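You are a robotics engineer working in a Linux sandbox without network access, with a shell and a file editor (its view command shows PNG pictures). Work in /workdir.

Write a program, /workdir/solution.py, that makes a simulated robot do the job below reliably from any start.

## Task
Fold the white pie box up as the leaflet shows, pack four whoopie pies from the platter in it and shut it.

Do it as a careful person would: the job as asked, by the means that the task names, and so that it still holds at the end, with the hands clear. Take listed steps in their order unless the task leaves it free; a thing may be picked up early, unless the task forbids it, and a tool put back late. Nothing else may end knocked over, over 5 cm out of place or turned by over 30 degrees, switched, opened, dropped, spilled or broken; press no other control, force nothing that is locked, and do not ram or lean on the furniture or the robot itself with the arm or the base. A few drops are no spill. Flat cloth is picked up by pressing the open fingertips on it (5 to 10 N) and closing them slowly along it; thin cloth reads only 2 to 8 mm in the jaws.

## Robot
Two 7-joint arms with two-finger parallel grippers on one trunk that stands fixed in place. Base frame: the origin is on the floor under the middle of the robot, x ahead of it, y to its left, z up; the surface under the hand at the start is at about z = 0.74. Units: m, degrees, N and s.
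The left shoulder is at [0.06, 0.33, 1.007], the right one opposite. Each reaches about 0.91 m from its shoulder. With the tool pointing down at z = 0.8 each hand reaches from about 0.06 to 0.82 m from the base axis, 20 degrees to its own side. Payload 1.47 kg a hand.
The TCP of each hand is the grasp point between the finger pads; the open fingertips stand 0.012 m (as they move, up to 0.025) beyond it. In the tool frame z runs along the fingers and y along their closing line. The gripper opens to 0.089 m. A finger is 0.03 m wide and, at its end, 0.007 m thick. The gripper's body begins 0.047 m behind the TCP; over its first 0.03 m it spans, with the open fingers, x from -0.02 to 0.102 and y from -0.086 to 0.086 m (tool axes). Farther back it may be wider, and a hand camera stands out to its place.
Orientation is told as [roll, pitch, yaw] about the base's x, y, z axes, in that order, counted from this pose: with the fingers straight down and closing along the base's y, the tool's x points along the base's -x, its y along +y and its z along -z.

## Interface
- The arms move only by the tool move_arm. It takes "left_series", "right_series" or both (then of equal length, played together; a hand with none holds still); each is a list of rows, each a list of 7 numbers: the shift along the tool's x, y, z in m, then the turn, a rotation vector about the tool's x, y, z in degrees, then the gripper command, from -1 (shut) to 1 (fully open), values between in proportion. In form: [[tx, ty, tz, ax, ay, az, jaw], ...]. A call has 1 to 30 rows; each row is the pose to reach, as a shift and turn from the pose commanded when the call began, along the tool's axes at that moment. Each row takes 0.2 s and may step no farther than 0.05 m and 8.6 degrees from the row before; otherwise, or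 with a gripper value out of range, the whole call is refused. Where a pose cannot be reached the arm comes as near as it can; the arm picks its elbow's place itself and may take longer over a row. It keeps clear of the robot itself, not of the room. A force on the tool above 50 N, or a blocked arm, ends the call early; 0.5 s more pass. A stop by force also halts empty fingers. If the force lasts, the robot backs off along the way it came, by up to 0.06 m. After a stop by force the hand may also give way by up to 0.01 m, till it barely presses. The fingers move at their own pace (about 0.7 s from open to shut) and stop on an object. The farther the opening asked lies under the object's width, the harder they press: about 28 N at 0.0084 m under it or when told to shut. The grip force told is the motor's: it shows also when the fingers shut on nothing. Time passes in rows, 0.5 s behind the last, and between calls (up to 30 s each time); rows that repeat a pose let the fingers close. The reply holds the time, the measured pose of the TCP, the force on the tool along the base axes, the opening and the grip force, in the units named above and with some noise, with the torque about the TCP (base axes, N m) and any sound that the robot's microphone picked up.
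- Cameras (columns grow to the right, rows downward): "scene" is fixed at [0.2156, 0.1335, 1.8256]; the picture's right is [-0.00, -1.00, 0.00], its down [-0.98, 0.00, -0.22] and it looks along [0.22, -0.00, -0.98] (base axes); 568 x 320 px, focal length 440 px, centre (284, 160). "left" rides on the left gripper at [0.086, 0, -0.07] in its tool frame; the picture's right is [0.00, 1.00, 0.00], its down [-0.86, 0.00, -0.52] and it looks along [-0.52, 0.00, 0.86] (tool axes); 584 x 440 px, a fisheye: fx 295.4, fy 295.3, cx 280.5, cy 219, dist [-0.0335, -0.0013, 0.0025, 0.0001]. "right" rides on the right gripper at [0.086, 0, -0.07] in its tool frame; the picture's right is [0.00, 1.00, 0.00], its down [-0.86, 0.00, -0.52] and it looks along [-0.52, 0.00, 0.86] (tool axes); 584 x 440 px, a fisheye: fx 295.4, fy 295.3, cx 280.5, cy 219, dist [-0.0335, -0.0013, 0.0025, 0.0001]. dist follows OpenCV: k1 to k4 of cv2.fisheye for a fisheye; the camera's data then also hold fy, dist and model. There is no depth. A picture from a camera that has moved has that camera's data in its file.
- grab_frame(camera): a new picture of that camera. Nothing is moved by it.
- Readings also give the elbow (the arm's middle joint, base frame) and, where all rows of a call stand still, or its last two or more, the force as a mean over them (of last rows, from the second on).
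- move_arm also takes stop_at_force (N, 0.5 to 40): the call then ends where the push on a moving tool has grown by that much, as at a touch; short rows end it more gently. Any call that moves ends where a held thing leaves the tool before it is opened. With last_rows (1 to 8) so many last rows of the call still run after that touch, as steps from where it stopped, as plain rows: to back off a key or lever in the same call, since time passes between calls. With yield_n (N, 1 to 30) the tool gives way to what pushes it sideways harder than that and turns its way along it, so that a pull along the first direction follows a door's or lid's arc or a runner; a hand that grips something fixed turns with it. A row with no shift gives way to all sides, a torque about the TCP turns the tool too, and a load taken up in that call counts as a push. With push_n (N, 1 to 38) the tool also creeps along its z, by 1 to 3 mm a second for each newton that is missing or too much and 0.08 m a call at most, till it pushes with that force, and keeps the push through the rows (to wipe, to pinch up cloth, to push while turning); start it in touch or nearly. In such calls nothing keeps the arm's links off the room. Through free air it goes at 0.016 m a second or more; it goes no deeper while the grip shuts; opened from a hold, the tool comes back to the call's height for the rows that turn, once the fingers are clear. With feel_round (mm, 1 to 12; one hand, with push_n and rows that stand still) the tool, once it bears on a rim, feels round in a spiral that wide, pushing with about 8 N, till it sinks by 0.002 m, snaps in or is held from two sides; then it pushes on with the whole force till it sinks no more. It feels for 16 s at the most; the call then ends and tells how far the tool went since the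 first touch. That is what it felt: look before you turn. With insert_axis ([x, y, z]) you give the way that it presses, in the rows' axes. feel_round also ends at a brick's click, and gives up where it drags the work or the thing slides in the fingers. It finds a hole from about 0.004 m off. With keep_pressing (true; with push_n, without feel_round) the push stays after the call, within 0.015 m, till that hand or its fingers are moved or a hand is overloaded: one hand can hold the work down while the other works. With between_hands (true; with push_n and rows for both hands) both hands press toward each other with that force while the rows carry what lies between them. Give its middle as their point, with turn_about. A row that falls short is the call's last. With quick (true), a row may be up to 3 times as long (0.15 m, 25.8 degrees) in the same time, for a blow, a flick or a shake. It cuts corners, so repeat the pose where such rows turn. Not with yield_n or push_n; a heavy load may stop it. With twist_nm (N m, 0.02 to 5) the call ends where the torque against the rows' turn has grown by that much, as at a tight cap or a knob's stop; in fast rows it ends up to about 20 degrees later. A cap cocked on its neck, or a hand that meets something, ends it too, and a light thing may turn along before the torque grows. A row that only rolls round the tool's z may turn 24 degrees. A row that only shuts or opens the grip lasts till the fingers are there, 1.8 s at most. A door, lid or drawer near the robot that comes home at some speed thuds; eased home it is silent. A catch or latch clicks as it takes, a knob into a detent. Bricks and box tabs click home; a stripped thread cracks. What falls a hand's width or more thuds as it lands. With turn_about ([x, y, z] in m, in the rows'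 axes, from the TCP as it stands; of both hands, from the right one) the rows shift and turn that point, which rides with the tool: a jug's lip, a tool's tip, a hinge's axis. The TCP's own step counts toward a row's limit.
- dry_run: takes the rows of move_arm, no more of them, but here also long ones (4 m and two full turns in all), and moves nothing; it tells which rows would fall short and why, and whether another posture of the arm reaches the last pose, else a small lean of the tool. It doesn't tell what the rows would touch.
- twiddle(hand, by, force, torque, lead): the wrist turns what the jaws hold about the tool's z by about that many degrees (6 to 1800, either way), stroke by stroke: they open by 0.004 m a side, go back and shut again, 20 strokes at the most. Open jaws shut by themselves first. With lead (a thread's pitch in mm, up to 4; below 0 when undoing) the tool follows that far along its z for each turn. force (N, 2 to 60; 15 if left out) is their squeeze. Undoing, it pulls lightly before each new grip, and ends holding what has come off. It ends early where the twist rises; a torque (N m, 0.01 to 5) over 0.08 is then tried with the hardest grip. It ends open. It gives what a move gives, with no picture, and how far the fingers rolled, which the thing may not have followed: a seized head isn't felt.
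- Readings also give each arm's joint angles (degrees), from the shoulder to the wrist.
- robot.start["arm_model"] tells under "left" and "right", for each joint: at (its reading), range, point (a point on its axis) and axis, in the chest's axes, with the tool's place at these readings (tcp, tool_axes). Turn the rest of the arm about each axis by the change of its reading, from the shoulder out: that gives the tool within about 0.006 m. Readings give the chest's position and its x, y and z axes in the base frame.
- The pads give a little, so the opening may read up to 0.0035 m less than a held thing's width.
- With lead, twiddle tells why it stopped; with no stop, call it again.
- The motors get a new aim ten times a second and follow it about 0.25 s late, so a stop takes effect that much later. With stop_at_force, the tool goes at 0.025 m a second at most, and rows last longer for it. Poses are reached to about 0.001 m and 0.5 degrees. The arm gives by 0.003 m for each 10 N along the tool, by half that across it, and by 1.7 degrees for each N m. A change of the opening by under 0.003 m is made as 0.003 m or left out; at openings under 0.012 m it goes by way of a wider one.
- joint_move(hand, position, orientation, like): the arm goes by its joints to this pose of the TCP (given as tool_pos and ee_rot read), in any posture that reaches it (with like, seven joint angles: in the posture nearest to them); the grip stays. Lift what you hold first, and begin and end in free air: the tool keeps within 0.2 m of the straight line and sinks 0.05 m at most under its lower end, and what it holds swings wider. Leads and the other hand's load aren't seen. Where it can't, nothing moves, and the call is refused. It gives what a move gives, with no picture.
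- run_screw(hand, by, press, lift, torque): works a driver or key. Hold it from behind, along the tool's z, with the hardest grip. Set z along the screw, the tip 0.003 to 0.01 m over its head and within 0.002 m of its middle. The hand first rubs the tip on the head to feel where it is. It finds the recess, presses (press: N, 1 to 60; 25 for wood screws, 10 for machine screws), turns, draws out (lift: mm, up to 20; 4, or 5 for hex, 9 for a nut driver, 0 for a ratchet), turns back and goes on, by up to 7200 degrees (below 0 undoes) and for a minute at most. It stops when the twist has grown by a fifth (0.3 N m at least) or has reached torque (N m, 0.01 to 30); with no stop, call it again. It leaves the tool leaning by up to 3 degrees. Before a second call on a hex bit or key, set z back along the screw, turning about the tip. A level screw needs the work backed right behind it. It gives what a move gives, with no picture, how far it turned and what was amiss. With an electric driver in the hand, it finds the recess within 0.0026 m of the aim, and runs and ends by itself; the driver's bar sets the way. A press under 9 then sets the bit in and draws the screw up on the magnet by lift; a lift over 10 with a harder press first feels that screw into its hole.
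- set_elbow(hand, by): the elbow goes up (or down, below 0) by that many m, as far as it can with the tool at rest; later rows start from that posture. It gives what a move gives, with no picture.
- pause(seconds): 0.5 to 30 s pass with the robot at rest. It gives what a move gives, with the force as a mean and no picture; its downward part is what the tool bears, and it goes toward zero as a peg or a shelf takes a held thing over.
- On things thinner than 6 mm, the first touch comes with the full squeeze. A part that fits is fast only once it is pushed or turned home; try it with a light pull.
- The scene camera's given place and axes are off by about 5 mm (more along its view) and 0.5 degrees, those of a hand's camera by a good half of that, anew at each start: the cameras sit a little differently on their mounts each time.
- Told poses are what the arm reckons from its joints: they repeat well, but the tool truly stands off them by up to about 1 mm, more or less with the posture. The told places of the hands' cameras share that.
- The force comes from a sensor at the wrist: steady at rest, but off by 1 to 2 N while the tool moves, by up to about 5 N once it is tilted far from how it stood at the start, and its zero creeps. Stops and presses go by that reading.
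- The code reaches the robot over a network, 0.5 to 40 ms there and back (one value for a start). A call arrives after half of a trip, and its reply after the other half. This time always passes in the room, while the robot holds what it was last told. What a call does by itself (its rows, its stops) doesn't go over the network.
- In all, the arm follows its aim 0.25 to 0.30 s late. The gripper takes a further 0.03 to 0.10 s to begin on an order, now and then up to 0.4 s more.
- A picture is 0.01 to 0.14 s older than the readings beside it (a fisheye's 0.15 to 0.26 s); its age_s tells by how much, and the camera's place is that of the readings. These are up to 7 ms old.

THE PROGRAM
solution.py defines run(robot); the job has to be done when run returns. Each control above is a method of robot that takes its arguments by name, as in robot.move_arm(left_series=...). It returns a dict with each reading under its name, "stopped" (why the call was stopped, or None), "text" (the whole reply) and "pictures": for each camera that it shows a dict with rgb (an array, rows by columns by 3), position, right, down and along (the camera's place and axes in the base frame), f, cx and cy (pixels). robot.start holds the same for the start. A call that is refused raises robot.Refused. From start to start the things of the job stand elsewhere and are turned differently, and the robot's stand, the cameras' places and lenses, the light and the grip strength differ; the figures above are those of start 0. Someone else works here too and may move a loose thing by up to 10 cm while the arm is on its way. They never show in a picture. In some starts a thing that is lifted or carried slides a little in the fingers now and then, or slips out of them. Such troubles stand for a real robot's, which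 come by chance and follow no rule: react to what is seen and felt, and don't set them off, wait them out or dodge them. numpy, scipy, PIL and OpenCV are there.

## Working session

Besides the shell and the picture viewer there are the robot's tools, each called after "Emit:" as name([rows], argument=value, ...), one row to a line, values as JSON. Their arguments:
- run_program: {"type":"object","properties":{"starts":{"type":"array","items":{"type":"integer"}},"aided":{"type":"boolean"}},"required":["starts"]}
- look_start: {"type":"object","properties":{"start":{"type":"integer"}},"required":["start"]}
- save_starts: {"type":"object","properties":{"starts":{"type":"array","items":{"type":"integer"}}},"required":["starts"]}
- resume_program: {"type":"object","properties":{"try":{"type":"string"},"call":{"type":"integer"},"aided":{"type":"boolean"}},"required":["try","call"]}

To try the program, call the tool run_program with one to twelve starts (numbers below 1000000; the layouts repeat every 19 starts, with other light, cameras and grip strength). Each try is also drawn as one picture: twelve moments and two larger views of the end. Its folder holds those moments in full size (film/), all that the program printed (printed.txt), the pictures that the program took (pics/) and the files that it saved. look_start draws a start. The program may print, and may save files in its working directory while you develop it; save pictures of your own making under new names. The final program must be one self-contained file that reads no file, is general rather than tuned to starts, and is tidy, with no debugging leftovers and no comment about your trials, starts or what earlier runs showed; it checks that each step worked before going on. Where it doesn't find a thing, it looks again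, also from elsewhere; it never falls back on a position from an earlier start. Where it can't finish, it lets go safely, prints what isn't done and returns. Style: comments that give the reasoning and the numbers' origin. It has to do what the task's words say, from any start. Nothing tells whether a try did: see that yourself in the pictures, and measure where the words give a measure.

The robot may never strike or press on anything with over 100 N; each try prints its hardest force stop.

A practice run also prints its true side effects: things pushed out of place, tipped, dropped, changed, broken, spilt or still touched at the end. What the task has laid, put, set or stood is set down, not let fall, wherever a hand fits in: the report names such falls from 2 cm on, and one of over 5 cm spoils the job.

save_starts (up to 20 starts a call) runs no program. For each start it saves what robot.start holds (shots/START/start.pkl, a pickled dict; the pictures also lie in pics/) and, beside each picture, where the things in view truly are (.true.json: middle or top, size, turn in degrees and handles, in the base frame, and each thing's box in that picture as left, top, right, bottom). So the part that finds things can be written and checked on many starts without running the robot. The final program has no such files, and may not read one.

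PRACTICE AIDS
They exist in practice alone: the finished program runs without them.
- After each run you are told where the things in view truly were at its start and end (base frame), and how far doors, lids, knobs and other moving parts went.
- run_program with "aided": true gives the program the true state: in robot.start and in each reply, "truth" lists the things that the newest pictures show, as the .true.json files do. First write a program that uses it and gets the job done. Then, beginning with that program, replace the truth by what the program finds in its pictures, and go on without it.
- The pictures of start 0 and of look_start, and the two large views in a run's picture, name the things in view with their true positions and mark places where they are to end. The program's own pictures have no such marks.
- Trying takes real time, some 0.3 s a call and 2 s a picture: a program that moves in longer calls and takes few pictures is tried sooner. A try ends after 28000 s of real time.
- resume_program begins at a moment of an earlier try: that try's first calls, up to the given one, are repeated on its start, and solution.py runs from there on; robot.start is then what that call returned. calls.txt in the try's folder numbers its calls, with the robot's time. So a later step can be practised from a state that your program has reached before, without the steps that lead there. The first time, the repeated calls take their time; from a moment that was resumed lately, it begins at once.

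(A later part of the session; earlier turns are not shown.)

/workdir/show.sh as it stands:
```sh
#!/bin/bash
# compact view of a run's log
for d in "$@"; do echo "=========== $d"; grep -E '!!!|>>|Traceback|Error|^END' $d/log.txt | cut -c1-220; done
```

```bash
cd /workdir && sed -n 380,600p src/e_job.py
```

```text
        length, radius, top = 42.5, 30.5, 160
        lever.play([(length, 18, 0, 0, -2, 4), (length, 19.5, 0, 0)])
        rows = [(length * cosd(angle) + 1.5, min(radius, length * sind(angle) - 8), 3 * (angle > 50), 0)
                for angle in (45, 60, 75, 90)]
        rows += [(radius * cosd(angle) + 1.5 * sind(angle), 1.5 + radius * sind(angle) - 1.5 * cosd(angle),
                  5 * sind(angle), 5 * cosd(angle)) for angle in np.arange(100, top + 1, 10)]
        lever.play(rows + rows[-1:] * 20)
        lever.play([((radius + clear) * cosd(angle), (radius + clear) * sind(angle) + 3, 0, 0) for angle, clear in (
            (top - 8, 0), (top - 25, 2), (top - 45, 5), (105, 12), (90, 22), (85, 60))])
        self.arms.go(L, self.box.pose((sign * 100, 340, 130), opening=40))

    def crease_flap(self):
        self.make_room(['flap', 'front grip'], [], 130)
        self.arms.face({L: 270})
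        lever = Lever(self, L, 'flap', (0, 330.5), (0, 1), (1, 0), 42.5, 6, 12, rz(-90))
        lever.approach((-15, 225), rx(42), 24)
        lever.stroke()
        lever.leave()

    def raise_lid(self):
        arms, box = self.arms, self.box
        crease, grip = vec(0, 96.5, 1.5), vec(87, 270, 20)

        def pose(angle, opening=0, above=0):
            return box.pose(crease + rx(angle) @ (grip + above * UP - crease), rx(angle - 27) @ rz(-90), opening)

        arms.face({L: 270})
        self.hold(R, (-25, 10), LEAN_AWAY[R], 18)
        self.pinch(L, grip, rx(-27) @ rz(-90))
        arms.go(L, *map(pose, range(5, 81, 5)), step=20, wait=12)
        arms.go(L, *map(pose, range(75, 25, -5)), step=20, wait=1)
        self.unpinch(L)
        arms.go(L, pose(30, 36, 90))

    def best_grip(self, pie, pies):
        """(room for the open fingers, their yaw) at a pie; diagonal to the box where that fits."""
        others = [other for other in pies if np.linalg.norm(other - pie) > PIE_RADIUS]

        def room(yaw):
            fingers = Frame(*pie[:2], yaw).world([(x, y, 0) for x in (-15, 0, 15) for y in (-49, -35, 35, 49)])
            beyond = (np.abs(self.box.local(fingers)[:, :2] - (0, 2)) - (91.5, 93)).max(1)
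            walls = (-beyond if self.is_packed(pie) else beyond).min() - 5
            return min([walls, 5] + [np.linalg.norm((fingers - other)[:, :2], axis=1).min() - PIE_RADIUS
                                     for other in others])

        yaws = self.box.yaw - vec(45, 30, 60, 15, 75, 0, 90, 105, 120, 135, 150, 165)
        return max(((room(yaw), yaw) for yaw in yaws), key=lambda grip: grip[0])

    def is_packed(self, pie):
        return np.abs(self.box.local(pie)[:2]).max() < 90

    def to_pack(self, pies):
        """The pies that are to be moved: first any that fell into the box, then the nearest."""
        astray = [pie for pie in pies if self.is_packed(pie) and self.best_grip(pie, pies)[0] > 0
                  and np.linalg.norm(self.box.local(pie)[:2] - PLACES, axis=1).min() > 14]
        return astray + sorted((pie for pie in pies if not self.is_packed(pie)),
                               key=lambda pie: np.linalg.norm(pie - self.box.origin))

    def all_packed(self):
        pies = [pie for pie in self.pies_in(self.views[R]) if self.is_packed(pie)]
        return len(pies) >= 4 and not self.to_pack(pies)

    def pack_pie(self):
        arms, box = self.arms, self.box
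        arms.go(L, box.pose((0, 260, HOME_HEIGHT + 20), rz(35), WIDE))
        pies = self.pies_in(self.views[R])
        for lookout in ((470, -170), (580, -230), (380, -260), (560, -60)):
            if self.to_pack(pies):
                break
            arms.go(R, Frame(*lookout).pose((0, 0, HOME_HEIGHT), opening=WIDE), wait=2)
            view = self.view(R, close=True)
            self.ground.add([view], box)
            pies = distinct(pies + self.pies_in(view))
        if not self.to_pack(pies):
            raise Trouble('no further pie was found')
        pie = self.to_pack(pies)[0]

        arms.go(R, *[Frame(*pie[:2], box.yaw - 45).pose((0, 0, z), opening=74) for z in (150, 75)], wait=2)
        near = self.pies_in(self.view(R, close=True))
        if min((np.linalg.norm((each - pie)[:2]) for each in near), default=np.inf) > 20:
            raise Trouble('the pie is no longer where it was seen')
        pie = min(near, key=lambda each: np.linalg.norm(each - pie))
        pies = distinct(near + pies)
        source, height = Frame(*pie[:2], self.best_grip(pie, pies)[1]), pie[2] - TABLE + 5
        others = [box.local(other)[:2] for other in pies if other is not pie]
        place = max(PLACES, key=lambda at: min([60] + [np.linalg.norm(other - at) for other in others]))

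        arms.go(R, *[source.pose((0, 0, z), opening=74) for z in (75, 62 if self.is_packed(pie) else 50)], wait=1)
        if arms.go(R, source.pose((0, 0, height), opening=74), step=5, stop_at_force=2.5):
            raise Trouble('the fingers met something beside the pie')
        for opening in (56, 47, 44):
            arms.go(R, source.pose((0, 0, height), opening=opening), wait=3)
            if opening < 50 and arms.grip(R) > 1.5:
                break
        for spot, down in ((Frame(*box.world((*place, 0))[:2], box.yaw - 45), CARD + 5), (source, height)):
            arms.go(R, arms.raised(R, 72), step=20, carrying=True)
            arms.go(R, spot.pose((0, 0, 72), opening=opening), step=30, carrying=True, wait=1)
            arms.go(R, spot.pose((0, 0, down), opening=opening), step=5, carrying=True, stop_at_force=2.5)
            if arms.tips(R)[2] < TABLE + down + 18:
                break
        arms.go(R, (arms.aim[R][0] - (tip_reach(opening) - tip_reach(64)) * UP, arms.aim[R][1], 64), wait=2)
        arms.go(R, arms.raised(R, 90), step=30)

    def shut(self):
        arms, box = self.arms, self.box

        def corner(point, tilt, way):
            """The shut fingers with their narrow face towards way * v and that face's tip here."""
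            return box.pose(vec(*point) - way * 15 * vec(0, cosd(tilt), sind(tilt)), rx(tilt) @ rz(90 * way))

        def on_lid(wall, lid, along, inwards):
            return (vec(0, 96.5 + 51.2 * cosd(wall), 1.5 + 51.2 * sind(wall))
                    + rx(wall + lid) @ vec(0, along, inwards))

        def behind_lid(wall, lid, along, tilt):
            return corner(on_lid(wall, lid, along, -1.5), tilt, -1)

        def on_flap(lid, flap):
            return corner(on_lid(90, lid, 182.8 + 26 * cosd(flap) + 1.5 * sind(flap),
                                 26 * sind(flap) - 1.5 * cosd(flap)), 12, 1)

        arms.face({L: 270, R: -270})
        arms.go(R, corner((0, -115, 100), 15, 1), wait=1)
        self.confirm(R)
        arms.go(R, corner((0, -108, 30), 15, 1), corner((0, -98, 30), 15, 1))
        arms.go(L, corner((0, 400, 240), -10, -1), corner((0, 385, 45), -30, -1), behind_lid(10, 0, 168, -30))
        arms.go(L, *[behind_lid(*each, -30) for each in (
            (20, 0, 168), (35, 0, 166), (50, 0, 165), (65, 0, 164), (80, 0, 162), (90, 0, 160), (90, 15, 157),
            (90, 30, 155))], behind_lid(90, 45, 153, -24), step=15, wait=1)
        arms.go(R, corner((0, -150, 40), 12, 1), corner((0, -150, 170), 12, 1))
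        arms.go(L, behind_lid(90, 54, 152, -20), behind_lid(90, 62, 152, -16), step=15, wait=1)
        arms.go(R, shifted(on_flap(62, 45), 25 * UP))
        arms.go(R, on_flap(63, 51), step=8, wait=1)
        arms.pressing.add(R)
        arms.go(L, arms.offset(L, box.axes @ (0, 10, 20)), step=8)
        arms.go(L, corner((0, 120, 130), -16, -1), corner((0, 112, 44), -16, -1))
        backing = corner((0, 98, 44), -16, -1)
        arms.go(L, backing, step=5, wait=1)
        give = {hand: arms.give(hand) for hand in (L, R)}
        for lid, flap in ((63, 60), (63, 70), (63, 80), (64, 90), (66, 100), (70, 104), (74, 104), (77, 103), (80, 101)):
            force = box.axes @ vec(0, sind(lid), -cosd(lid)) * 5 * min(1, (flap - 45) / 50)
            arms.go_both({R: [shifted(on_flap(lid, flap), give[R] @ force)],
                          L: [shifted(backing, -give[L] @ (force * (1, 1, 0)))]}, step=4, wait=1)
        arms.go_both({R: [shifted(on_flap(80, 97), box.axes @ (0, -8, 0))], L: [backing]}, step=3, wait=2)
        arms.pressing.clear()
        arms.go(R, arms.offset(R, box.axes @ (0, -10, 0)), arms.offset(R, box.axes @ (0, -10, 45)),
                box.pose((0, -62, 105), rz(90)))
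        arms.go(R, box.pose((0, -66, 80), rz(90)), box.pose((0, -66, 53), rz(90)), step=3, wait=10)
        arms.go(R, box.pose((0, -66, 70), rz(90)), step=4)
        arms.go(L, arms.offset(L, box.axes @ (0, 20, 0)))

    def steps(self):
        """(what, action, angles at which its creases come to rest, degrees they may fall short,
        a further check, tries), in the leaflet's order."""
        def ears(end, angle):
            return {f'{name} {end} ear': angle for name in SIDE_NAME.values()}

        def step(what, action, rests, slack=14, check=lambda: True, tries=4):
            return what, action, rests, slack, check, tries

        rolled = {'front wall': 89.5, 'wall top': 85, 'inner wall': 94, 'near side': 89, 'far side': 89}
        closed = {'back wall': 88, 'lid': 92, 'flap': 87, 'near wing': 92, 'far wing': 92}
        return [
            step('raise the near side', lambda: self.raise_side(NEAR), {'near side': 81}),
            step('raise the far side', lambda: self.raise_side(FAR), {'far side': 81}),
            step('fold the front ears in', lambda: self.fold_ears('front'), ears('front', 82)),
            step('raise the front wall', self.raise_front, {'front wall': 39}),
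            step('roll the front wall over the ears', self.roll_front, {**rolled, **ears('front', 89.5)},
                 check=lambda: self.arms.clicks >= 2),
            step('fold the back ears in', lambda: self.fold_ears('back'), ears('back', 84)),
            step('fold the near wing in', lambda: self.crease_wing(NEAR), {'near wing': 92}, 9),
            step('fold the far wing in', lambda: self.crease_wing(FAR), {'far wing': 92}, 9),
            step('fold the flap in', self.crease_flap, {'flap': 45}),
            step('raise the back wall and lid', self.raise_lid, {'back wall': 29}),
            step('pack four pies', self.pack_pie, {}, check=self.all_packed, tries=12),
            step('shut the lid', self.shut, {**closed, **ears('back', 89.5)},
                 check=lambda: self.box.folds['back wall'] + self.box.folds['lid'] > 172),
        ]

    def carry_out(self, what, action, rests, slack, check, tries):
        for _ in range(tries):
            try:
                action()
            except Trouble as trouble:
                print(f'While trying to {what}: {trouble}.')
                self.let_go()
            self.look(rests)
            if all(self.box.folds[name] > angle - slack for name, angle in rests.items()) and check():
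                return
        raise Trouble(f'{tries} tries to {what} failed')

    def run(self):
        steps = self.steps()
        try:
            self.survey()
            while steps:
                self.carry_out(*steps[0])
                steps.pop(0)
            print('The box is folded, holds four pies and is shut.')
        except Trouble as trouble:
            print(f'Giving up: {trouble}. Not done: {", ".join(step[0] for step in steps)}.')
            with contextlib.suppress(Trouble):
                self.let_go()
                self.arms.go_both({hand: [self.arms.raised(hand, 150)] for hand in (L, R)})


def distinct(pies):
    """Of sightings that overlap, the first."""
    return [pie for k, pie in enumerate(pies)
            if all(np.linalg.norm((pie - other)[:2]) > PIE_RADIUS for other in pies[:k])]


def run(robot):
    Job(robot).run()
```

```bash
cd /workdir && cat src/b_vision.py
```

```text
# ---------------------------------------------------------------------------------- seeing

CELL = 3.0                           # the table is mapped in cells of this size,
MAP_CORNER = vec(100, -520)          # from this corner on, over all that the arms can work on
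MAP_SHAPE = (250, 460)
MAP_POINTS = np.dstack([*(MAP_CORNER[:, None, None] + CELL * np.indices(MAP_SHAPE)),
                        np.full(MAP_SHAPE, TABLE)])
GRIPPER_ROW = 375                    # the gripper's body fills a hand's picture from this row on
MOUNT_SPREAD = vec(2.5, 2.5, 4, 0.3, 0.3, 0.3)  # stated error of a hand camera's place and axes


def cells(points):
    """(column, row) in the map."""
    return ((np.asarray(points)[..., :2] - MAP_CORNER) / CELL)[..., ::-1]


def sample(image, at):
    at = np.asarray(at, np.float32)
    return cv2.remap(image, at[..., 0], at[..., 1], cv2.INTER_LINEAR)


def fill(polygons):
    mask = np.zeros(MAP_SHAPE, np.uint8)
    for polygon in polygons:
        hull = cv2.convexHull(np.round(cells(polygon) * 16).astype(np.int32))
        cv2.fillConvexPoly(mask, hull, 1, shift=4)
    return mask


def grown(mask, by):
    size = 2 * int(round(abs(by) / CELL)) + 1
    disc = cv2.getStructuringElement(cv2.MORPH_ELLIPSE, (size, size))
    return (cv2.dilate if by > 0 else cv2.erode)(mask.astype(np.uint8), disc)


def blueness(rgb):
    return (rgb[..., 2] - rgb[..., 0]) / (rgb[..., 2] + rgb[..., 0] + 10)


def colour_levels(above):
    """The brightness under which colour is mere noise (the black fingers, deep shade), and the
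    blueness of card and of table: the two clusters that are left when brown things are left out."""
    work = (np.abs(MAP_POINTS[..., :2] - (430, 200)) < (200, 480)).all(-1)
    dark = 0.2 * np.percentile(above[work, 0], 95)
    plain = blueness(above[work & (above[..., 2] > dark) & (blueness(above) > -0.22)])
    if len(plain) < 1000:
        raise Trouble('the table is not in view')
    levels = np.percentile(plain, (10, 80))
    for _ in range(3):
        bluer = plain > np.mean(levels)
        levels = np.median(plain[~bluer]), np.median(plain[bluer])
    return dark, *levels


class View:
    """A hand camera's picture. The table is blue, the card neutral and the platter and pies brown,
    so blueness tells them apart in any shade. Its levels are taken from the picture itself, or for
    a close picture from an earlier, wider view of the same camera."""

    def __init__(self, hand, picture, mount, wider=None):
        self.hand, self.picture = hand, picture
        self.rgb = np.asarray(picture['rgb'], np.float32).copy()
        self.rgb[GRIPPER_ROW:] = 0
        self.remount(mount)
        above = self.from_above()
        self.levels = wider.levels if wider else colour_levels(above)
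        self.dark, card, table = self.levels
        self.table_ratio = (1 - table) / (1 + table)
        self.contrast = table - card
        # Glare bleaches the table to about 0.4 of the contrast, so the divide lies below that.
        rise = (blueness(above) - card) / self.contrast
        self.seen = above.max(-1) > self.dark
        self.cardness = np.clip((0.3 - rise) / 0.12, -1, 1) * (above[..., 2] > self.dark) * (rise > -1.5)

    def remount(self, mount):
        """Correct the camera's told place and axes by a shift and a turn in its own axes."""
        told = np.array([self.picture[key] for key in ('right', 'down', 'along')])
        self.eye = np.array(self.picture['position']) * 1000 + mount[:3] @ told
        self.axes = about(mount[3:], 1) @ told

    def pixels(self, points):
        x, y, z = np.moveaxis((points - self.eye) @ self.axes.T, -1, 0)
        lens, radius = self.picture, np.hypot(x, y) + 1e-9
        angle = np.arctan2(radius, z)
        scale = angle * np.polyval([*lens['dist'][::-1], 1], angle ** 2) / radius
        return np.stack([lens['cx'] + lens['f'] * scale * x, lens['cy'] + lens['fy'] * scale * y], -1)

    def from_above(self, height=0.0):
        return cv2.GaussianBlur(sample(self.rgb, self.pixels(MAP_POINTS + height * UP)), (0, 0), 0.7)

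    def shadow(self, points):
        """Where on the table the camera sees these points."""
        scale = (self.eye[2] - TABLE) / np.maximum(self.eye[2] - points[..., 2:], 20)
        return self.eye[:2] + (points[..., :2] - self.eye[:2]) * scale

    def silhouette(self, box):
        return fill(self.shadow(corners) for corners in box.corners().values())

    def rim(self, box):
        """Points on the box's outline against the table, each as a blend of two of its corners,
        with the way along the outline and the way out of it."""
        corners, hulls, first = list(box.corners().values()), [], 0
        flat = self.shadow(np.vstack(corners))
        ends, blend = [], []
        for panel in corners:
            own = flat[first:first + len(panel)].astype(np.float32)
            hull = first + cv2.convexHull(own, clockwise=False, returnPoints=False)[:, 0]
            hulls.append(flat[hull])
            first += len(panel)
            for a, b in zip(hull, np.roll(hull, -1)):
                count = int(np.linalg.norm(panel[a - first] - panel[b - first]) / 6)
                ends += [(a, b)] * count
                blend += [(k + 0.5) / count for k in range(count)]
        ends, blend = np.array(ends), np.array(blend)[:, None]
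        along = flat[ends[:, 1]] - flat[ends[:, 0]]
        along /= np.linalg.norm(along, axis=1, keepdims=True) + 1e-9
        out = along[:, ::-1] * (1, -1)
        at = self.shadow(blended(box, ends, blend))
        probes = at[:, None] + out[:, None] * vec(1, 4, 8)[:, None]
        free = np.ones(len(at), bool)
        for hull in hulls:
            inward = (np.roll(hull, -1, 0) - hull)[:, ::-1] * (-1, 1)
            free &= ~(probes @ inward.T >= (hull * inward).sum(1)).all(-1).any(-1)
        return ends[free], blend[free], at[free], along[free], out[free]

    def edges(self, box, reach):
        """Look across the outline for the step from card to table, up to reach pixels away."""
        ends, blend, *flat = self.rim(box)
        at, along, out = (np.c_[part, np.zeros(len(part))] for part in flat)
        start = self.pixels(at + TABLE * UP)
        normal = (self.pixels(at + along + TABLE * UP) - start)[:, ::-1] * (1, -1)
        normal *= np.sign((normal * (self.pixels(at + out + TABLE * UP) - start)).sum(1))[:, None]
        normal /= np.linalg.norm(normal, axis=1, keepdims=True) + 1e-9
        offsets = np.arange(-reach - 4, reach + 4.1, 0.5)
        line = start[:, None] + normal[:, None] * offsets[:, None]
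        rgb = sum(sample(self.rgb, line + k * normal[:, None, ::-1] * (1, -1)) for k in (-1.5, 0, 1.5)) / 3
        # This mix is zero on the table, lit or shaded, and blurs evenly across an edge.
        warmth = rgb[..., 0] - self.table_ratio * rgb[..., 2]
        weights = np.exp(-(np.arange(1, 9) / 4.0) ** 2) * np.arange(1, 9)
        size = len(offsets) - 16
        step = sum(w * (warmth[:, 8 - k:8 - k + size] - warmth[:, 8 + k:8 + k + size])
                   for k, w in enumerate(weights / weights.sum(), 1))
        rows, best = np.arange(len(step)), step[:, 1:-1].argmax(1) + 1
        before, peak, after = (step[rows, best + k] for k in (-1, 0, 1))
        found = offsets[8 + best] + 0.25 * (after - before) / np.maximum(2 * peak - before - after, 1e-6)
        inside, outside = rgb[rows, best + 1], rgb[rows, best + 15]
        lit = rgb[..., 2].min(1) > self.dark
        on_table = warmth[rows, best + 15] < 1.4 * self.contrast * outside[:, 2]
        good = (lit & on_table & (peak >= np.maximum(before, after))
                & (peak > 0.4 * self.contrast * np.maximum(inside[:, 2], outside[:, 2])))
        target = start + normal * found[:, None]
        return Edges(self, ends[good], blend[good], normal[good], target[good], lit.sum())


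def blended(box, ends, blend):
    corners = np.vstack(list(box.corners().values()))
    return corners[ends[:, 0]] * (1 - blend) + corners[ends[:, 1]] * blend


class Edges:
    """Places in one picture where the card's edge was found, matched to points of the model."""

    def __init__(self, view, ends, blend, normal, target, sought):
        self.view, self.ends, self.blend = view, ends, blend
        self.normal, self.target, self.sought = normal, target, sought

    def misses(self, box):
        pixels = self.view.pixels(blended(box, self.ends, self.blend))
        return ((pixels - self.target) * self.normal).sum(1)


def fit_box(views, box, spread, mounts=None):
    """Fit the box's outline to the pictures. spread tells how far each crease that is to be
    fitted may be off; with mounts, the cameras' mounting errors are fitted too. Returns the box
    and the share of its outline that lies within 1.5 pixels of an edge."""
    names, hands = list(spread), list(mounts or ())
    prior = np.r_[box.place, [box.folds[name] for name in names], np.zeros(6 * len(hands))]
    loose = np.r_[100, 100, 30, list(spread.values()), np.tile(MOUNT_SPREAD, len(hands))]

    def apply(state):
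        for hand, mount in zip(hands, state[3 + len(names):].reshape(-1, 6)):
            mounts[hand] = mount
        for view in views if hands else ():
            view.remount(mounts[view.hand])
        return Box(*state[:3], {**box.folds, **dict(zip(names, state[3:]))})

    def misses(state):
        trial = apply(state)
        return np.concatenate([part.misses(trial) for part in edges])

    state = prior.copy()
    for reach in (12, 8, 5, 3, 3):
        edges = [view.edges(apply(state), reach) for view in views]
        miss = misses(state)
        slopes = np.array([misses(state + 0.01 * unit) - miss for unit in np.eye(len(state))]).T / 0.01
        change = np.zeros(len(state))
        for scale in (reach / 2, reach / 3, reach / 4, reach / 4):
            # Neighbouring points share their errors, so each counts as if good to 2 pixels only.
            weighted = slopes.T / (1 + ((miss + slopes @ change) / scale) ** 2) / 2 ** 2
            change = np.linalg.solve(weighted @ slopes + np.diag(loose ** -2.0),
                                     (prior - state) / loose ** 2 - weighted @ miss)
        state = state + change
    close = (np.abs(misses(state)) < 1.5).sum()
    return apply(state), close / max(sum(part.sought for part in edges), 25)


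def search_box(views, box, turns):
    """Slide the box's silhouette over the whole table, at each of these headings, to where its
    rim best divides card from table. Upright panels shift with the viewpoint, hence two rounds."""
    margin = 100
    maps = [np.pad(view.cardness.astype(np.float32), margin) for view in views]
    for _ in range(2):
        found = []
        for yaw in turns:
            trial, score = Box(*box.place[:2], yaw, box.folds), 0
            for view, cardness in zip(views, maps):
                mask = view.silhouette(trial)
                rim = 2.0 * mask - grown(mask, -15) - grown(mask, 15)
                score = score + cv2.matchTemplate(cardness, rim.astype(np.float32), cv2.TM_CCORR)
            offset = np.array(np.unravel_index(score.argmax(), score.shape)) - margin
            found.append((score.max(), *(box.place[:2] + CELL * offset), yaw))
        box = Box(*max(found)[1:], box.folds)
        turns = box.yaw + vec(-4, -2, 0, 2, 4)
    return box


def fit_step(views, box, expected):
    """Fit the box after a step. The step may have worked, wholly or in part, or not at all; each
    case is tried, and the one whose outline is best borne out by the pictures is taken."""
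    halfway = {name: (box.folds[name] + angle) / 2 for name, angle in expected.items()}
    cases = [expected] + [{}, halfway] * bool(expected)
    cases += [{name: expected[name]} for name in expected if len(expected) == 2]
    spread = {name: 20 if name in expected else 2 for name, angle in box.folds.items() if angle or name in expected}
    fits = [fit_box(views, box.folded(case), spread) for case in cases]
    # Fits of one and the same state differ by up to 0.01 in their share.
    box, share = max(fits, key=lambda fit: fit[1] + 0.012 * (fit is fits[0]))
    # A crease bent by only a few degrees springs back flat.
    return box.folded({name: 0.0 for name, angle in box.folds.items() if angle < 10}), share


PIE_RADIUS, PIE_RIM = 27, 20  # a pie is 54 mm across, and its top cake is widest this far up
PLATTER = 12                  # the platter's thickness


def roundness(view, centres, floor, gap):
    """From 0 to 1: how much of a pie's rim shows round each centre. Card, table and cream are less
    red than the cake; the platter is brighter than it or, in the pie's shadow, redder."""
    angles = np.arange(0, 360, 10)
    ring = np.c_[cosd(angles), sind(angles), 0 * angles]
    smooth = np.log(cv2.GaussianBlur(view.rgb, (0, 0), 0.9) + 8)
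    inside, outside = (sample(smooth, view.pixels(centres[:, None] + ring * (PIE_RADIUS + side)))
                       for side in (-gap, gap))
    red, green, blue = np.moveaxis(outside - inside, -1, 0)
    step = np.maximum(red, red - blue) if floor == PLATTER else 2.5 * (green - red)
    return np.tanh(step / 0.25).mean(1)


def find_pies(view, floor, region):
    """The middles of the undersides of the pies that lie at this height in a region of the map."""
    above = cv2.blur(view.from_above(floor + PIE_RIM), (7, 7))
    brown = (above[..., 0] < 2.8 * view.dark) & (np.abs(blueness(above) + 0.27) < 0.19)
    centres, pies = MAP_POINTS[brown & region] + (floor + PIE_RIM) * UP, []
    scores = roundness(view, centres, floor, 5) if len(centres) else np.zeros(1)
    around = np.array(list(itertools.product(range(-6, 7), range(-6, 7), [0])))
    while scores.max() > 0.76:  # a pie in full view scores over 0.85, a shadow under 0.7
        near = centres[scores.argmax()] + around
        scores[np.linalg.norm(centres - near.mean(0), axis=1) < 1.6 * PIE_RADIUS] = 0
        fine = roundness(view, near, floor, max(1.5, np.linalg.norm(near[0] - view.eye) / 140))
        pies.append(np.average(near, 0, np.maximum(0, fine - fine.max() + 0.05)) - PIE_RIM * UP)
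    return pies
```

```bash
cd /workdir && ./show.sh runs/036_start3 runs/036_start7 | head -80; grep -E 'LOOK|SURVEY|==|jm' runs/036_start3/log.txt | cut -c1-260
```

```text
=========== runs/036_start3
   >> 124 ['stopped in row 3 (right hand): the held thing left the tool; the commanded pose is now the measured one']
   >> 141 ['heard: click, click']
   >> 184 ["left hand out of reach, approached as far as the arm can: row 1 (row 1: the arm would meet the robot's body; short by 0.036 m and 0.0 degrees)"]
!!! While trying to fold the near wing in: a hand could not reach its place.
   >> 195 ["left hand out of reach, approached as far as the arm can: row 1 (row 1: the arm would meet the robot's body; short by 0.036 m and 0.0 degrees)"]
!!! While trying to fold the near wing in: a hand could not reach its place.
   >> 206 ["left hand out of reach, approached as far as the arm can: row 1 (row 1: the arm would meet the robot's body; short by 0.036 m and 0.0 degrees)"]
!!! While trying to fold the near wing in: a hand could not reach its place.
   >> 217 ["left hand out of reach, approached as far as the arm can: row 1 (row 1: the arm would meet the robot's body; short by 0.036 m and 0.0 degrees)"]
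!!! While trying to fold the near wing in: a hand could not reach its place.
!!! Giving up: 4 tries to fold the near wing in failed. Not done: fold the near wing in, fold the far wing in, fold the flap in, raise the back wall and lid, pack four pies, shut the lid.
END 224 348.2 {'wall top': 84.4, 'inner wall': 94.8, 'front wall': 89.5, 'near front ear': 89.6, 'far front ear': 89.6, 'far back ear': 84.5, 'near back ear': 85.1, 'back wall': -0.0, 'lid': -0.0, 'near side': 88.9}
=========== runs/036_start7
   >> 124 ['stopped in row 3 (right hand): the held thing left the tool; the commanded pose is now the measured one']
   >> 127 ['stopped in row 4 (right hand): the held thing left the tool; the commanded pose is now the measured one']
   >> 142 ['heard: click, click']
   >> 192 ["left hand out of reach, approached as far as the arm can: row 6 (row 6: the arm would meet the robot's body; short by 0.003 m and 4.0 degrees)"]
!!! While trying to fold the near wing in: a hand could not reach its place.
   >> 211 ["left hand out of reach, approached as far as the arm can: row 5 (row 5: the arm would meet the robot's body; short by 0.002 m and 3.0 degrees)"]
!!! While trying to fold the near wing in: a hand could not reach its place.
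   >> 351 ['stopped in row 4 (right hand): the held thing left the tool; the commanded pose is now the measured one']
   >> 352 ['stopped in row 1 (right hand): the held thing left the tool; the commanded pose is now the measured one']
   >> 353 ['stopped in row 1 (right hand): the held thing left the tool; the commanded pose is now the measured one']
!!! The box is folded, holds four pies and is shut.
END 417 664.1 {'wall top': 86.3, 'lid': 91.9, 'flap': 87.7, 'inner wall': 92.8, 'front wall': 89.4, 'far front ear': 89.6, 'near front ear': 89.6, 'back wall': 87.5, 'near back ear': 89.5, 'far wing': 90.1}
   jm 1 left t2 [  14.  -28.  -11.  129.   -5.   78. -140.] elbow 1.29 err [ 1.  -0.6 -0.2]
   jm 2 right t9 [  48.  -24.  -22.  125.   -9.   78. -150.] elbow 1.294 err [-0.3  0.3  0.5]
#11 SURVEY q 1.0 [387.2 124.1 -21.3] err [-1.   0.1 -0.6] {} clicks 0 t17 [(223, -352, 26), (98, -369, 26), (148, -299, 26), (174, -422, 26)] J [-15 -20   5 130   2  70 -11] [ 65  22 -19  82   8  77  46]
== raise_side -1 call 11
== slide_blank call 11 15 [425. 260.   0.]
#22 LOOK q 1.0 [420.1 245.4  -4.3] err [-0.8  0.2 -0.7] {} clicks 0 t35  J [  -4  -18  -11  129   -4   70 -158] [  52   30    2   70   -1   80 -125]
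#44 LOOK q 0.99 [419.9 245.1  -4.4] err [-1.2  0.1 -0.7] {'near side': (80, 80.5)} clicks 0 t74  J [   1  -21  -14  130   -5   70 -155] [  49   27    6   74   -3   79 -125]
== raise_side 1 call 44
#65 LOOK q 0.98 [419.3 244.6  -4.3] err [-1.1 -0.  -0.6] {'far side': (80, 80.9), 'far front ear': (0, -3.5), 'far back ear': (0, -3.5)} clicks 0 t114  J [-127   38  126  128  -30   79 -132] [  48   27    8   75   -4   79 -124]
== fold_ears front call 65
#84 LOOK q 0.98 [419.3 244.7  -4.3] err [-0.9 -0.1 -0.6] {'near side': (79, 75.9), 'near front ear': (82, 82.4), 'far front ear': (81, 78.9), 'far back ear': (0, -3.5)} clicks 0 t150  J [-117   48  122  127  -39   85 -125] [  46   27   11   75   -5   79 -123]
== raise_front call 84
#104 LOOK q 0.99 [418.6 244.   -4.3] err [-1.3 -0.6 -0.8] {'front wall': (43, 39.4), 'far back ear': (0, -3.5)} clicks 0 t182  J [-117   49  123  128  -39   85 -124] [  48   26    7   76   -3   78 -125]
== roll_front call 104
#150 LOOK q 0.97 [416.7 243.4  -5. ] err [-1.  -1.1 -0.5] {'front wall': (90, 89.4), 'wall top': (85, 84.8), 'inner wall': (94, 94.3), 'near side': (89, None), 'near front ear': (90, 89.6), 'far side': (88, 88.9), 'far front ear': (90, 89.6), 'far back ear': (
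== fold_ears back call 150
== slide_tray call 150 12 [425. 130.   0.]
#161 LOOK q 0.98 [425.9 127.7  -0.5] err [-1.  -1.3 -0.5] {'far back ear': (0, -3.5)} clicks 2 t263  J [-108   42  127  129  -33   80 -112] [  33    8   13  101   -2   71 -134]
#179 LOOK q 0.98 [427.  127.2  -0.4] err [-0.6 -1.4 -0.7] {'near back ear': (84, 85.1), 'far back ear': (78, 84.5)} clicks 2 t295  J [-109   40  127  129  -31   79 -113] [   4   10   45  101   -8   71 -130]
== crease_wing -1 call 179
#190 LOOK q 0.99 [426.9 127.1  -0.4] err [-0.7 -1.5 -0.7] {'near wing': (0, None), 'far back ear': (78, 84.5)} clicks 2 t308  J [ -96   52  122  128  -42   88 -103] [   7   10   42  101   -7   71 -130]
== crease_wing -1 call 190
#201 LOOK q 0.98 [427.  126.9  -0.3] err [-0.6 -1.8 -0.7] {'near wing': (0, None), 'far back ear': (77, 84.5)} clicks 2 t321  J [ -96   53  122  128  -42   89 -102] [   5   10   44  101   -7   71 -130]
== crease_wing -1 call 201
#212 LOOK q 0.98 [427.  127.3  -0.3] err [-0.6 -1.4 -0.6] {'near wing': (0, None), 'far back ear': (77, 84.5)} clicks 2 t334  J [ -96   52  122  128  -42   88 -103] [   8   10   40  101   -7   71 -130]
== crease_wing -1 call 212
#223 LOOK q 0.98 [427.  127.1  -0.3] err [-0.6 -1.6 -0.6] {'near wing': (0, None), 'far back ear': (77, 84.5)} clicks 2 t347  J [ -96   53  122  127  -42   89 -103] [   4   10   44  101   -8   71 -130]
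```

```bash
cd /workdir && awk '/== crease_wing -1/{c++} c>=1' runs/036_start7/log.txt | head -90 | cut -c1-250
```

```text
== crease_wing -1 call 180
     #181 t294 crease_wing:1090<<lambda>:1264 | r [ -0.1 -90.5 254.7] F[ 0.  -0.3  0.3] w88.7 g0.0 j7 39 e1286 
     #182 t294 crease_wing:1090<<lambda>:1264 | r [ -0.3 -90.3 254.7] F[ 0.1 -0.3  0.6] w88.7 g0.0 j7 48 e1286 
     #183 t296 approach:740<crease_wing:1092 | l [-155.1  245.8   81. ] F[0.4 0.2 0.3] w40.3 g0.1 j7 -146 e1143 
   confirm q 0.97 [-1.2  1.1 -0.4]
     #185 t298 approach:742<crease_wing:1092 | l [-155.   246.9   10.4] F[0.3 0.1 0.3] w40.3 g0.0 j7 -168 e1291 
     #186 t300 approach:743<crease_wing:1092 | l [-155.   246.7    0.3] F[0.3 0.1 1.6] w40.3 g0.2 j7 -169 e1296 
     #187 t302 hold:906<approach:747 | r [ 21.7 227.6  90.3] F[-0.2 -0.3  0.2] w0.0 g20.3 j7 43 e1132 
     #188 t303 hold:908<approach:747 | r [ 20.5 228.2  10.6] F[ 0.  -0.2  0.1] w0.0 g20.3 j7 39 e1087 
     #189 t304 hold:909<approach:747 | r [ 21.  228.1   7. ] F[ 0.1 -0.5  1.3] w0.0 g20.0 j7 39 e1084 
     #190 t306 hold:910<approach:747 | r [ 21.1 227.9   7. ] F[-0.5 -1.1 24.7] w0.0 g19.9 j7 37 e1083 
     #191 t308 play:754<stroke:763 | l [-146.9  245.     0.3] F[-10.6   0.1   1.8] w40.3 g0.1 j7 -166 e1296 | r [ 21.2 228.    7. ] F[ 7.4 -1.6 24.6] w0.0 g19.8 j7 38 e1085 
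   >> 192 ["left hand out of reach, approached as far as the arm can: row 6 (row 6: the arm would meet the robot's body; short by 0.003 m and 4.0 degrees)"]
     #192 t310 play:754<stroke:779 | l [-146.4  244.7    2.2] F[-11.   -0.4  -0.8] w40.3 g0.1 j7 -174 e1294 | r [ 21.1 228.    7. ] F[ 7.3 -1.8 24.4] w0.0 g19.7 j7 38 e1085 {'near wing': 4.4}
!!! While trying to fold the near wing in: a hand could not reach its place.
     #193 t312 let_go:898<carry_out:1279 | r [ 14.4 228.9   7.8] F[ 0.2 -0.6  0.2] w0.0 g20.0 j7 39 e1088 {'near wing': 1.0, 'X': 436.0, 'Y': 132.0}
#199 LOOK q 0.97 [437.6 132.7  -1. ] err [1.3 0.9 0.3] {'wall top': (90, 86.4), 'inner wall': (103, 92.8), 'near wing': (0, None)} clicks 2 t320  J [-130   27  141  129  -18   72 -126] [  12   11   37   99   -7   72 -129]
== crease_wing -1 call 199
     #200 t322 crease_wing:1090<<lambda>:1264 | r [ -6.4 -90.7 253.2] F[-0.6 -0.7  0.3] w88.7 g0.1 j7 38 e1288 
     #201 t323 crease_wing:1090<<lambda>:1264 | r [ -6.7 -90.7 253.1] F[-0.3 -0.6  0.5] w88.7 g0.2 j7 48 e1288 
     #202 t325 approach:740<crease_wing:1092 | l [-149.9  245.5   82.7] F[ 0.4  0.  -0.1] w39.7 g0.0 j7 -151 e1187 
   confirm q 0.96 [-0.7  1.5 -0.4]
     #204 t327 approach:742<crease_wing:1092 | l [-148.8  246.9   12.3] F[0.2 0.1 0.1] w39.7 g0.0 j7 -167 e1291 
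     #205 t328 approach:743<crease_wing:1092 | l [-148.   247.     0.4] F[0.1 0.  1.1] w39.7 g0.0 j7 -168 e1297 
     #206 t331 hold:906<approach:747 | r [ 15.8 229.1  89. ] F[ 0.1 -0.2 -0.1] w0.0 g21.5 j7 42 e1132 
     #207 t332 hold:908<approach:747 | r [ 15.8 229.9  10.2] F[-0.2 -0.4  0.2] w0.0 g22.2 j7 38 e1086 
     #208 t333 hold:909<approach:747 | r [ 16.4 230.1   7.1] F[-0.1 -0.6  1.6] w0.0 g22.3 j7 37 e1084 
     #209 t335 hold:910<approach:747 | r [ 16.5 229.6   7.1] F[ 0.5 -0.7 24.7] w0.0 g22.1 j7 36 e1083 
     #210 t337 play:754<stroke:763 | l [-146.7  245.     0.3] F[-10.4   0.    2. ] w39.7 g0.0 j7 -165 e1295 | r [ 16.4 229.7   7.1] F[ 9.8  0.6 23.9] w0.0 g22.0 j7 36 e1084 
   >> 211 ["left hand out of reach, approached as far as the arm can: row 5 (row 5: the arm would meet the robot's body; short by 0.002 m and 3.0 degrees)"]
     #211 t338 play:754<stroke:779 | l [-146.2  244.7    2.2] F[-10.9   0.1  -1.1] w39.7 g0.1 j7 -174 e1294 | r [ 16.5 229.6   7.1] F[ 9.3 -1.4 24.3] w0.0 g22.5 j7 36 e1085 {'near wing': 5.0}
!!! While trying to fold the near wing in: a hand could not reach its place.
     #212 t340 let_go:898<carry_out:1279 | r [  8.5 230.3   7.4] F[-0.6 -0.4  0.1] w0.0 g22.5 j7 38 e1088 {'near wing': 1.0, 'X': 439.0}
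#218 LOOK q 0.94 [440.3 134.   -1.5] err [1.1 1.4 0.1] {'inner wall': (103, 92.8), 'near wing': (0, None)} clicks 2 t346  J [-128   28  138  129  -20   72 -125] [  15   11   34   99   -6   72 -130]
== crease_wing -1 call 218
     #219 t349 crease_wing:1090<<lambda>:1264 | r [ -6.2 -90.5 252.5] F[-0.6 -0.7  0.4] w88.7 g0.1 j7 38 e1287 
     #220 t350 crease_wing:1090<<lambda>:1264 | r [ -6.1 -90.9 252. ] F[ 0.  -0.3  0.2] w88.7 g0.1 j7 48 e1287 
     #221 t352 approach:740<crease_wing:1092 | l [-150.2  246.6   83.2] F[0.3 0.1 0. ] w40.3 g0.1 j7 -153 e1194 
   confirm q 0.95 [ 1.2  1.4 -0.2]
     #223 t354 approach:742<crease_wing:1092 | l [-148.8  246.9   12.3] F[0.4 0.1 0.1] w40.3 g0.0 j7 -137 e1051 
     #224 t355 approach:743<crease_wing:1092 | l [-148.2  247.2    0.7] F[ 0.2 -0.2  1.1] w40.3 g0.1 j7 -136 e1052 
     #225 t357 hold:906<approach:747 | r [ 15.  228.5  87.3] F[ 0.  -0.3  0.3] w0.0 g23.6 j7 41 e1132 
     #226 t359 hold:908<approach:747 | r [ 15.7 229.    8.5] F[ 0.1 -0.7  0. ] w0.0 g22.6 j7 37 e1085 
     #227 t360 hold:909<approach:747 | r [ 16.1 228.8   7.2] F[ 0.3 -1.1  1.1] w0.0 g23.0 j7 37 e1084 
     #228 t362 hold:910<approach:747 | r [ 16.  228.8   7.1] F[ 0.9 -1.1 24.3] w0.0 g22.5 j7 34 e1082 
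     #229 t363 play:754<stroke:763 | l [-146.6  244.8    0.4] F[-9.5 -0.6  0.3] w40.3 g0.0 j7 -136 e1056 | r [ 16.  228.8   7. ] F[ 8.9 -1.4 24. ] w0.0 g22.2 j7 35 e1084 
     #230 t369 play:754<stroke:779 | l [-105.1  245.1   34. ] F[-4.8  0.2  2.9] w40.3 g0.1 j7 -150 e1045 | r [ 15.9 228.8   7. ] F[ 3.7 -0.4 24. ] w0.0 g22.3 j7 35 e1083 {'near wing': 90.5}
     #231 t370 play:754<stroke:780 | l [-145.6  244.7   16.6] F[0.2 0.4 0. ] w40.3 g0.0 j7 -154 e1034 | r [ 15.9 228.8   6.9] F[ 0.7 -0.5 24.1] w0.0 g22.2 j7 35 e1083 {'near wing': 44.2}
     #232 t371 play:754<crease_wing:1095 | l [-144.1  244.6   20.4] F[ 0.3  0.2 -0.1] w40.3 g0.1 j7 -141 e1058 | r [ 15.8 228.8   6.9] F[ 0.8 -0.2 23.9] w0.0 g22.5 j7 35 e1083 
     #233 t378 play:754<crease_wing:1100 | l [-73.8 244.3  14.3] F[-1.9 -1.3  3.8] w40.3 g0.3 j7 -137 e1064 | r [ 15.9 228.8   6.9] F[ 1.5 -1.6 25.1] w0.0 g22.8 j7 35 e1083 {'near wing': 158.5}
     #234 t378 play:754<crease_wing:1100 | l [-73.7 244.3  14.3] F[-1.8 -1.3  3.5] w40.3 g0.5 j7 -137 e1064 | r [ 15.9 228.8   7. ] F[ 1.5 -1.6 25.1] w0.0 g22.4 j7 35 e1083 
     #235 t381 play:754<crease_wing:1101 | l [-108.5  245.5   93.8] F[0.1 0.  0. ] w40.3 g0.1 j7 -140 e1078 | r [ 15.8 228.8   6.9] F[ 0.8 -0.6 24.1] w0.0 g22.0 j7 35 e1083 {'near wing': 91.7}
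     #236 t382 crease_wing:1103<<lambda>:1264 | l [-99.3 340.  130. ] F[0.1 0.2 0.1] w40.3 g0.1 j7 -155 e1073 | r [ 15.8 228.8   6.9] F[ 1.1 -1.1 24.2] w0.0 g22.4 j7 35 e1083 
#243 LOOK q 0.94 [440.5 133.9  -1.5] err [1.4 1.5 0.2] {'wall top': (90, 86.4), 'inner wall': (103, 92.8), 'near wing': (90, 91.7)} clicks 2 t391  J [ -94   53  120  126  -44   89 -104] [  16   12   32   97   -7   72 -131]
== crease_wing 1 call 243
     #244 t393 approach:740<crease_wing:1092 | l [156.  245.6  79.8] F[0.4 0.2 0. ] w40.0 g0.1 j7 -152 e1129 
   confirm q 1.00 [-1.6  0.7 -0.5]
     #246 t394 approach:742<crease_wing:1092 | l [156.1 244.7   9.1] F[0.3 0.2 0.1] w40.0 g0.0 j7 -150 e1100 
     #247 t396 approach:743<crease_wing:1092 | l [156.7 244.9   1. ] F[0.2 0.2 0.5] w40.0 g0.0 j7 -150 e1094 
     #248 t398 hold:906<approach:747 | r [-22.3 227.9  90.6] F[ 0.1 -0.6  0.6] w0.0 g22.6 j7 -126 e1141 
     #249 t399 hold:908<approach:747 | r [-22.8 228.3  11.6] F[ 0.4 -0.8  0.1] w0.0 g22.4 j7 -128 e1095 
     #250 t400 hold:909<approach:747 | r [-23.  228.3   7. ] F[-0.2 -0.7  1.4] w0.0 g22.8 j7 -128 e1092 
     #251 t402 hold:910<approach:747 | r [-22.9 228.4   7. ] F[-1.7 -2.4 24.8] w0.0 g22.8 j7 -129 e1090 
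     #252 t404 play:754<stroke:763 | l [146.  244.6   1.1] F[11.3 -0.1  2.9] w40.0 g0.1 j7 -148 e1098 | r [-22.9 228.4   6.9] F[-8.9 -0.6 23.8] w0.0 g22.6 j7 -129 e1088 
     #253 t409 play:754<stroke:779 | l [103.8 244.6  34.1] F[5.9 1.1 2.2] w40.0 g0.1 j7 -143 e1107 | r [-22.9 228.4   7. ] F[-3.6 -0.3 23.3] w0.0 g22.8 j7 -129 e1089 {'far wing': 92.3}
     #254 t411 play:754<stroke:780 | l [143.2 244.5  16.8] F[0.2 0.3 0.2] w40.0 g0.1 j7 -144 e1090 | r [-22.8 228.3   7. ] F[-0.3 -0.8 23.7] w0.0 g22.8 j7 -128 e1090 {'far wing': 45.2}
     #255 t412 play:754<crease_wing:1095 | l [142.5 245.4  20.6] F[0.4 0.  0. ] w40.0 g0.0 j7 -145 e1110 | r [-22.8 228.4   7. ] F[-0.1 -0.6 23.6] w0.0 g22.8 j7 -128 e1090 
     #256 t419 play:754<crease_wing:1100 | l [ 71.3 244.6  13.3] F[ 3.8 -0.1  3.3] w40.0 g0.3 j7 -141 e1125 | r [-22.9 228.4   7. ] F[-2.4 -1.9 24.3] w0.0 g22.2 j7 -128 e1089 {'far wing': 162.2}
     #257 t419 play:754<crease_wing:1100 | l [ 71.2 244.6  13.3] F[ 3.6 -0.1  3.1] w40.0 g0.6 j7 -141 e1125 | r [-22.9 228.4   7. ] F[-2.4 -1.9 24.3] w0.0 g22.5 j7 -128 e1089 
     #258 t422 play:754<crease_wing:1101 | l [107.1 244.9  93.9] F[0.3 0.1 0.1] w40.0 g0.0 j7 -145 e1147 | r [-22.8 228.4   7. ] F[ 0.1 -0.6 23.6] w0.0 g22.9 j7 -128 e1090 {'far wing': 93.8}
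     #259 t423 crease_wing:1103<<lambda>:1265 | l [ 98.4 339.9 129.7] F[ 0.4 -0.2  0.3] w40.0 g0.0 j7 -158 e1151 | r [-22.8 228.4   7. ] F[-0.1 -1.1 23.9] w0.0 g22.7 j7 -128 e1090 
#265 LOOK q 0.97 [440.7 133.8  -1.4] err [ 1.5  1.6 -0. ] {'wall top': (90, 86.3), 'inner wall': (103, 92.8), 'far wing': (93, 93.8)} clicks 2 t430  J [ -98   48  121  126  -40   85 -107] [  13   13   35   97   -8   72 -130]
== crease_flap call 265
     #266 t432 crease_flap:1107<carry_out:1276 | l [ -6.  178.7 254.1] F[ 0.5  0.5 -0.1] w88.7 g0.0 j7 41 e1292 
     #267 t434 crease_flap:1107<carry_out:1276 | l [ -5.9 179.3 254.5] F[0.3 0.1 0. ] w88.7 g0.1 j7 104 e1295 
     #268 t436 approach:740<crease_flap:1109 | l [ -1.5 399.2  79.8] F[0.4 0.2 0.2] w40.3 g0.2 j7 58 e1292 
   confirm q 0.82 [-2.5  0.  -0.4]
     #270 t437 approach:742<crease_flap:1109 | l [ -1.5 398.6   8.5] F[0.4 0.2 0.1] w40.3 g0.0 j7 44 e1264 
     #271 t438 approach:743<crease_flap:1109 | l [ -1.1 398.9  -0.1] F[0.2 0.3 0.8] w40.3 g0.3 j7 41 e1258 
     #272 t441 hold:906<approach:747 | r [-14.2 225.3  91.2] F[ 0.1 -0.9  0.7] w0.0 g22.7 j7 -125 e1138 
     #273 t442 hold:908<approach:747 | r [-13.9 226.9  11.8] F[-0.3 -0.5  0.6] w0.0 g22.6 j7 -127 e1089 
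     #274 t443 hold:909<approach:747 | r [-14.4 227.2   7. ] F[ 0.5 -0.6  1.2] w0.0 g22.5 j7 -127 e1086 
     #275 t445 hold:910<approach:747 | r [-14.4 226.9   7.3] F[ 0.3  0.1 24.3] w0.0 g22.3 j7 -128 e1084 
     #276 t447 play:754<stroke:763 | l [ -0.5 389.1   0.3] F[-0.1 11.6  3.7] w40.3 g0.1 j7 43 e1259 | r [-14.3 227.    7.1] F[-0.2 -9.  25.1] w0.0 g22.1 j7 -127 e1085 
     #277 t452 play:754<stroke:779 | l [ -0.1 346.   32. ] F[1.3 3.5 1.2] w40.3 g0.2 j7 50 e1269 | r [-14.3 227.    7.2] F[ 0.1 -3.5 24.6] w0.0 g22.6 j7 -127 e1085 {'flap': 93.2}
     #278 t454 play:754<stroke:780 | l [ -0.1 387.5  16.4] F[ 0.6 -0.1  0.2] w40.3 g0.1 j7 42 e1253 | r [-14.3 227.    7.3] F[ 0.  -0.1 24.4] w0.0 g22.7 j7 -128 e1084 {'flap': 45.6}
     #279 t455 leave:784<crease_flap:1111 | l [ -0.2 397.9  99.5] F[0.4 0.1 0.3] w40.3 g0.1 j7 55 e1295 | r [-14.3 227.    7.3] F[ 0.3 -0.8 24.4] w0.0 g22.4 j7 -128 e1084 
   jm 284 left t467 [  17.  -19.  -13.  129.   -4.   70. -139.] elbow 1.301 err [-0.1  0.4  0.5]
#287 LOOK q 0.95 [440.8 132.9  -1.4] err [1.  1.2 0.3] {'inner wall': (103, 92.8), 'flap': (37, None)} clicks 2 t468  J [  17  -19  -12  129   -4   70 -139] [   8   13   40   98   -9   72 -130]
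== raise_lid call 287
```

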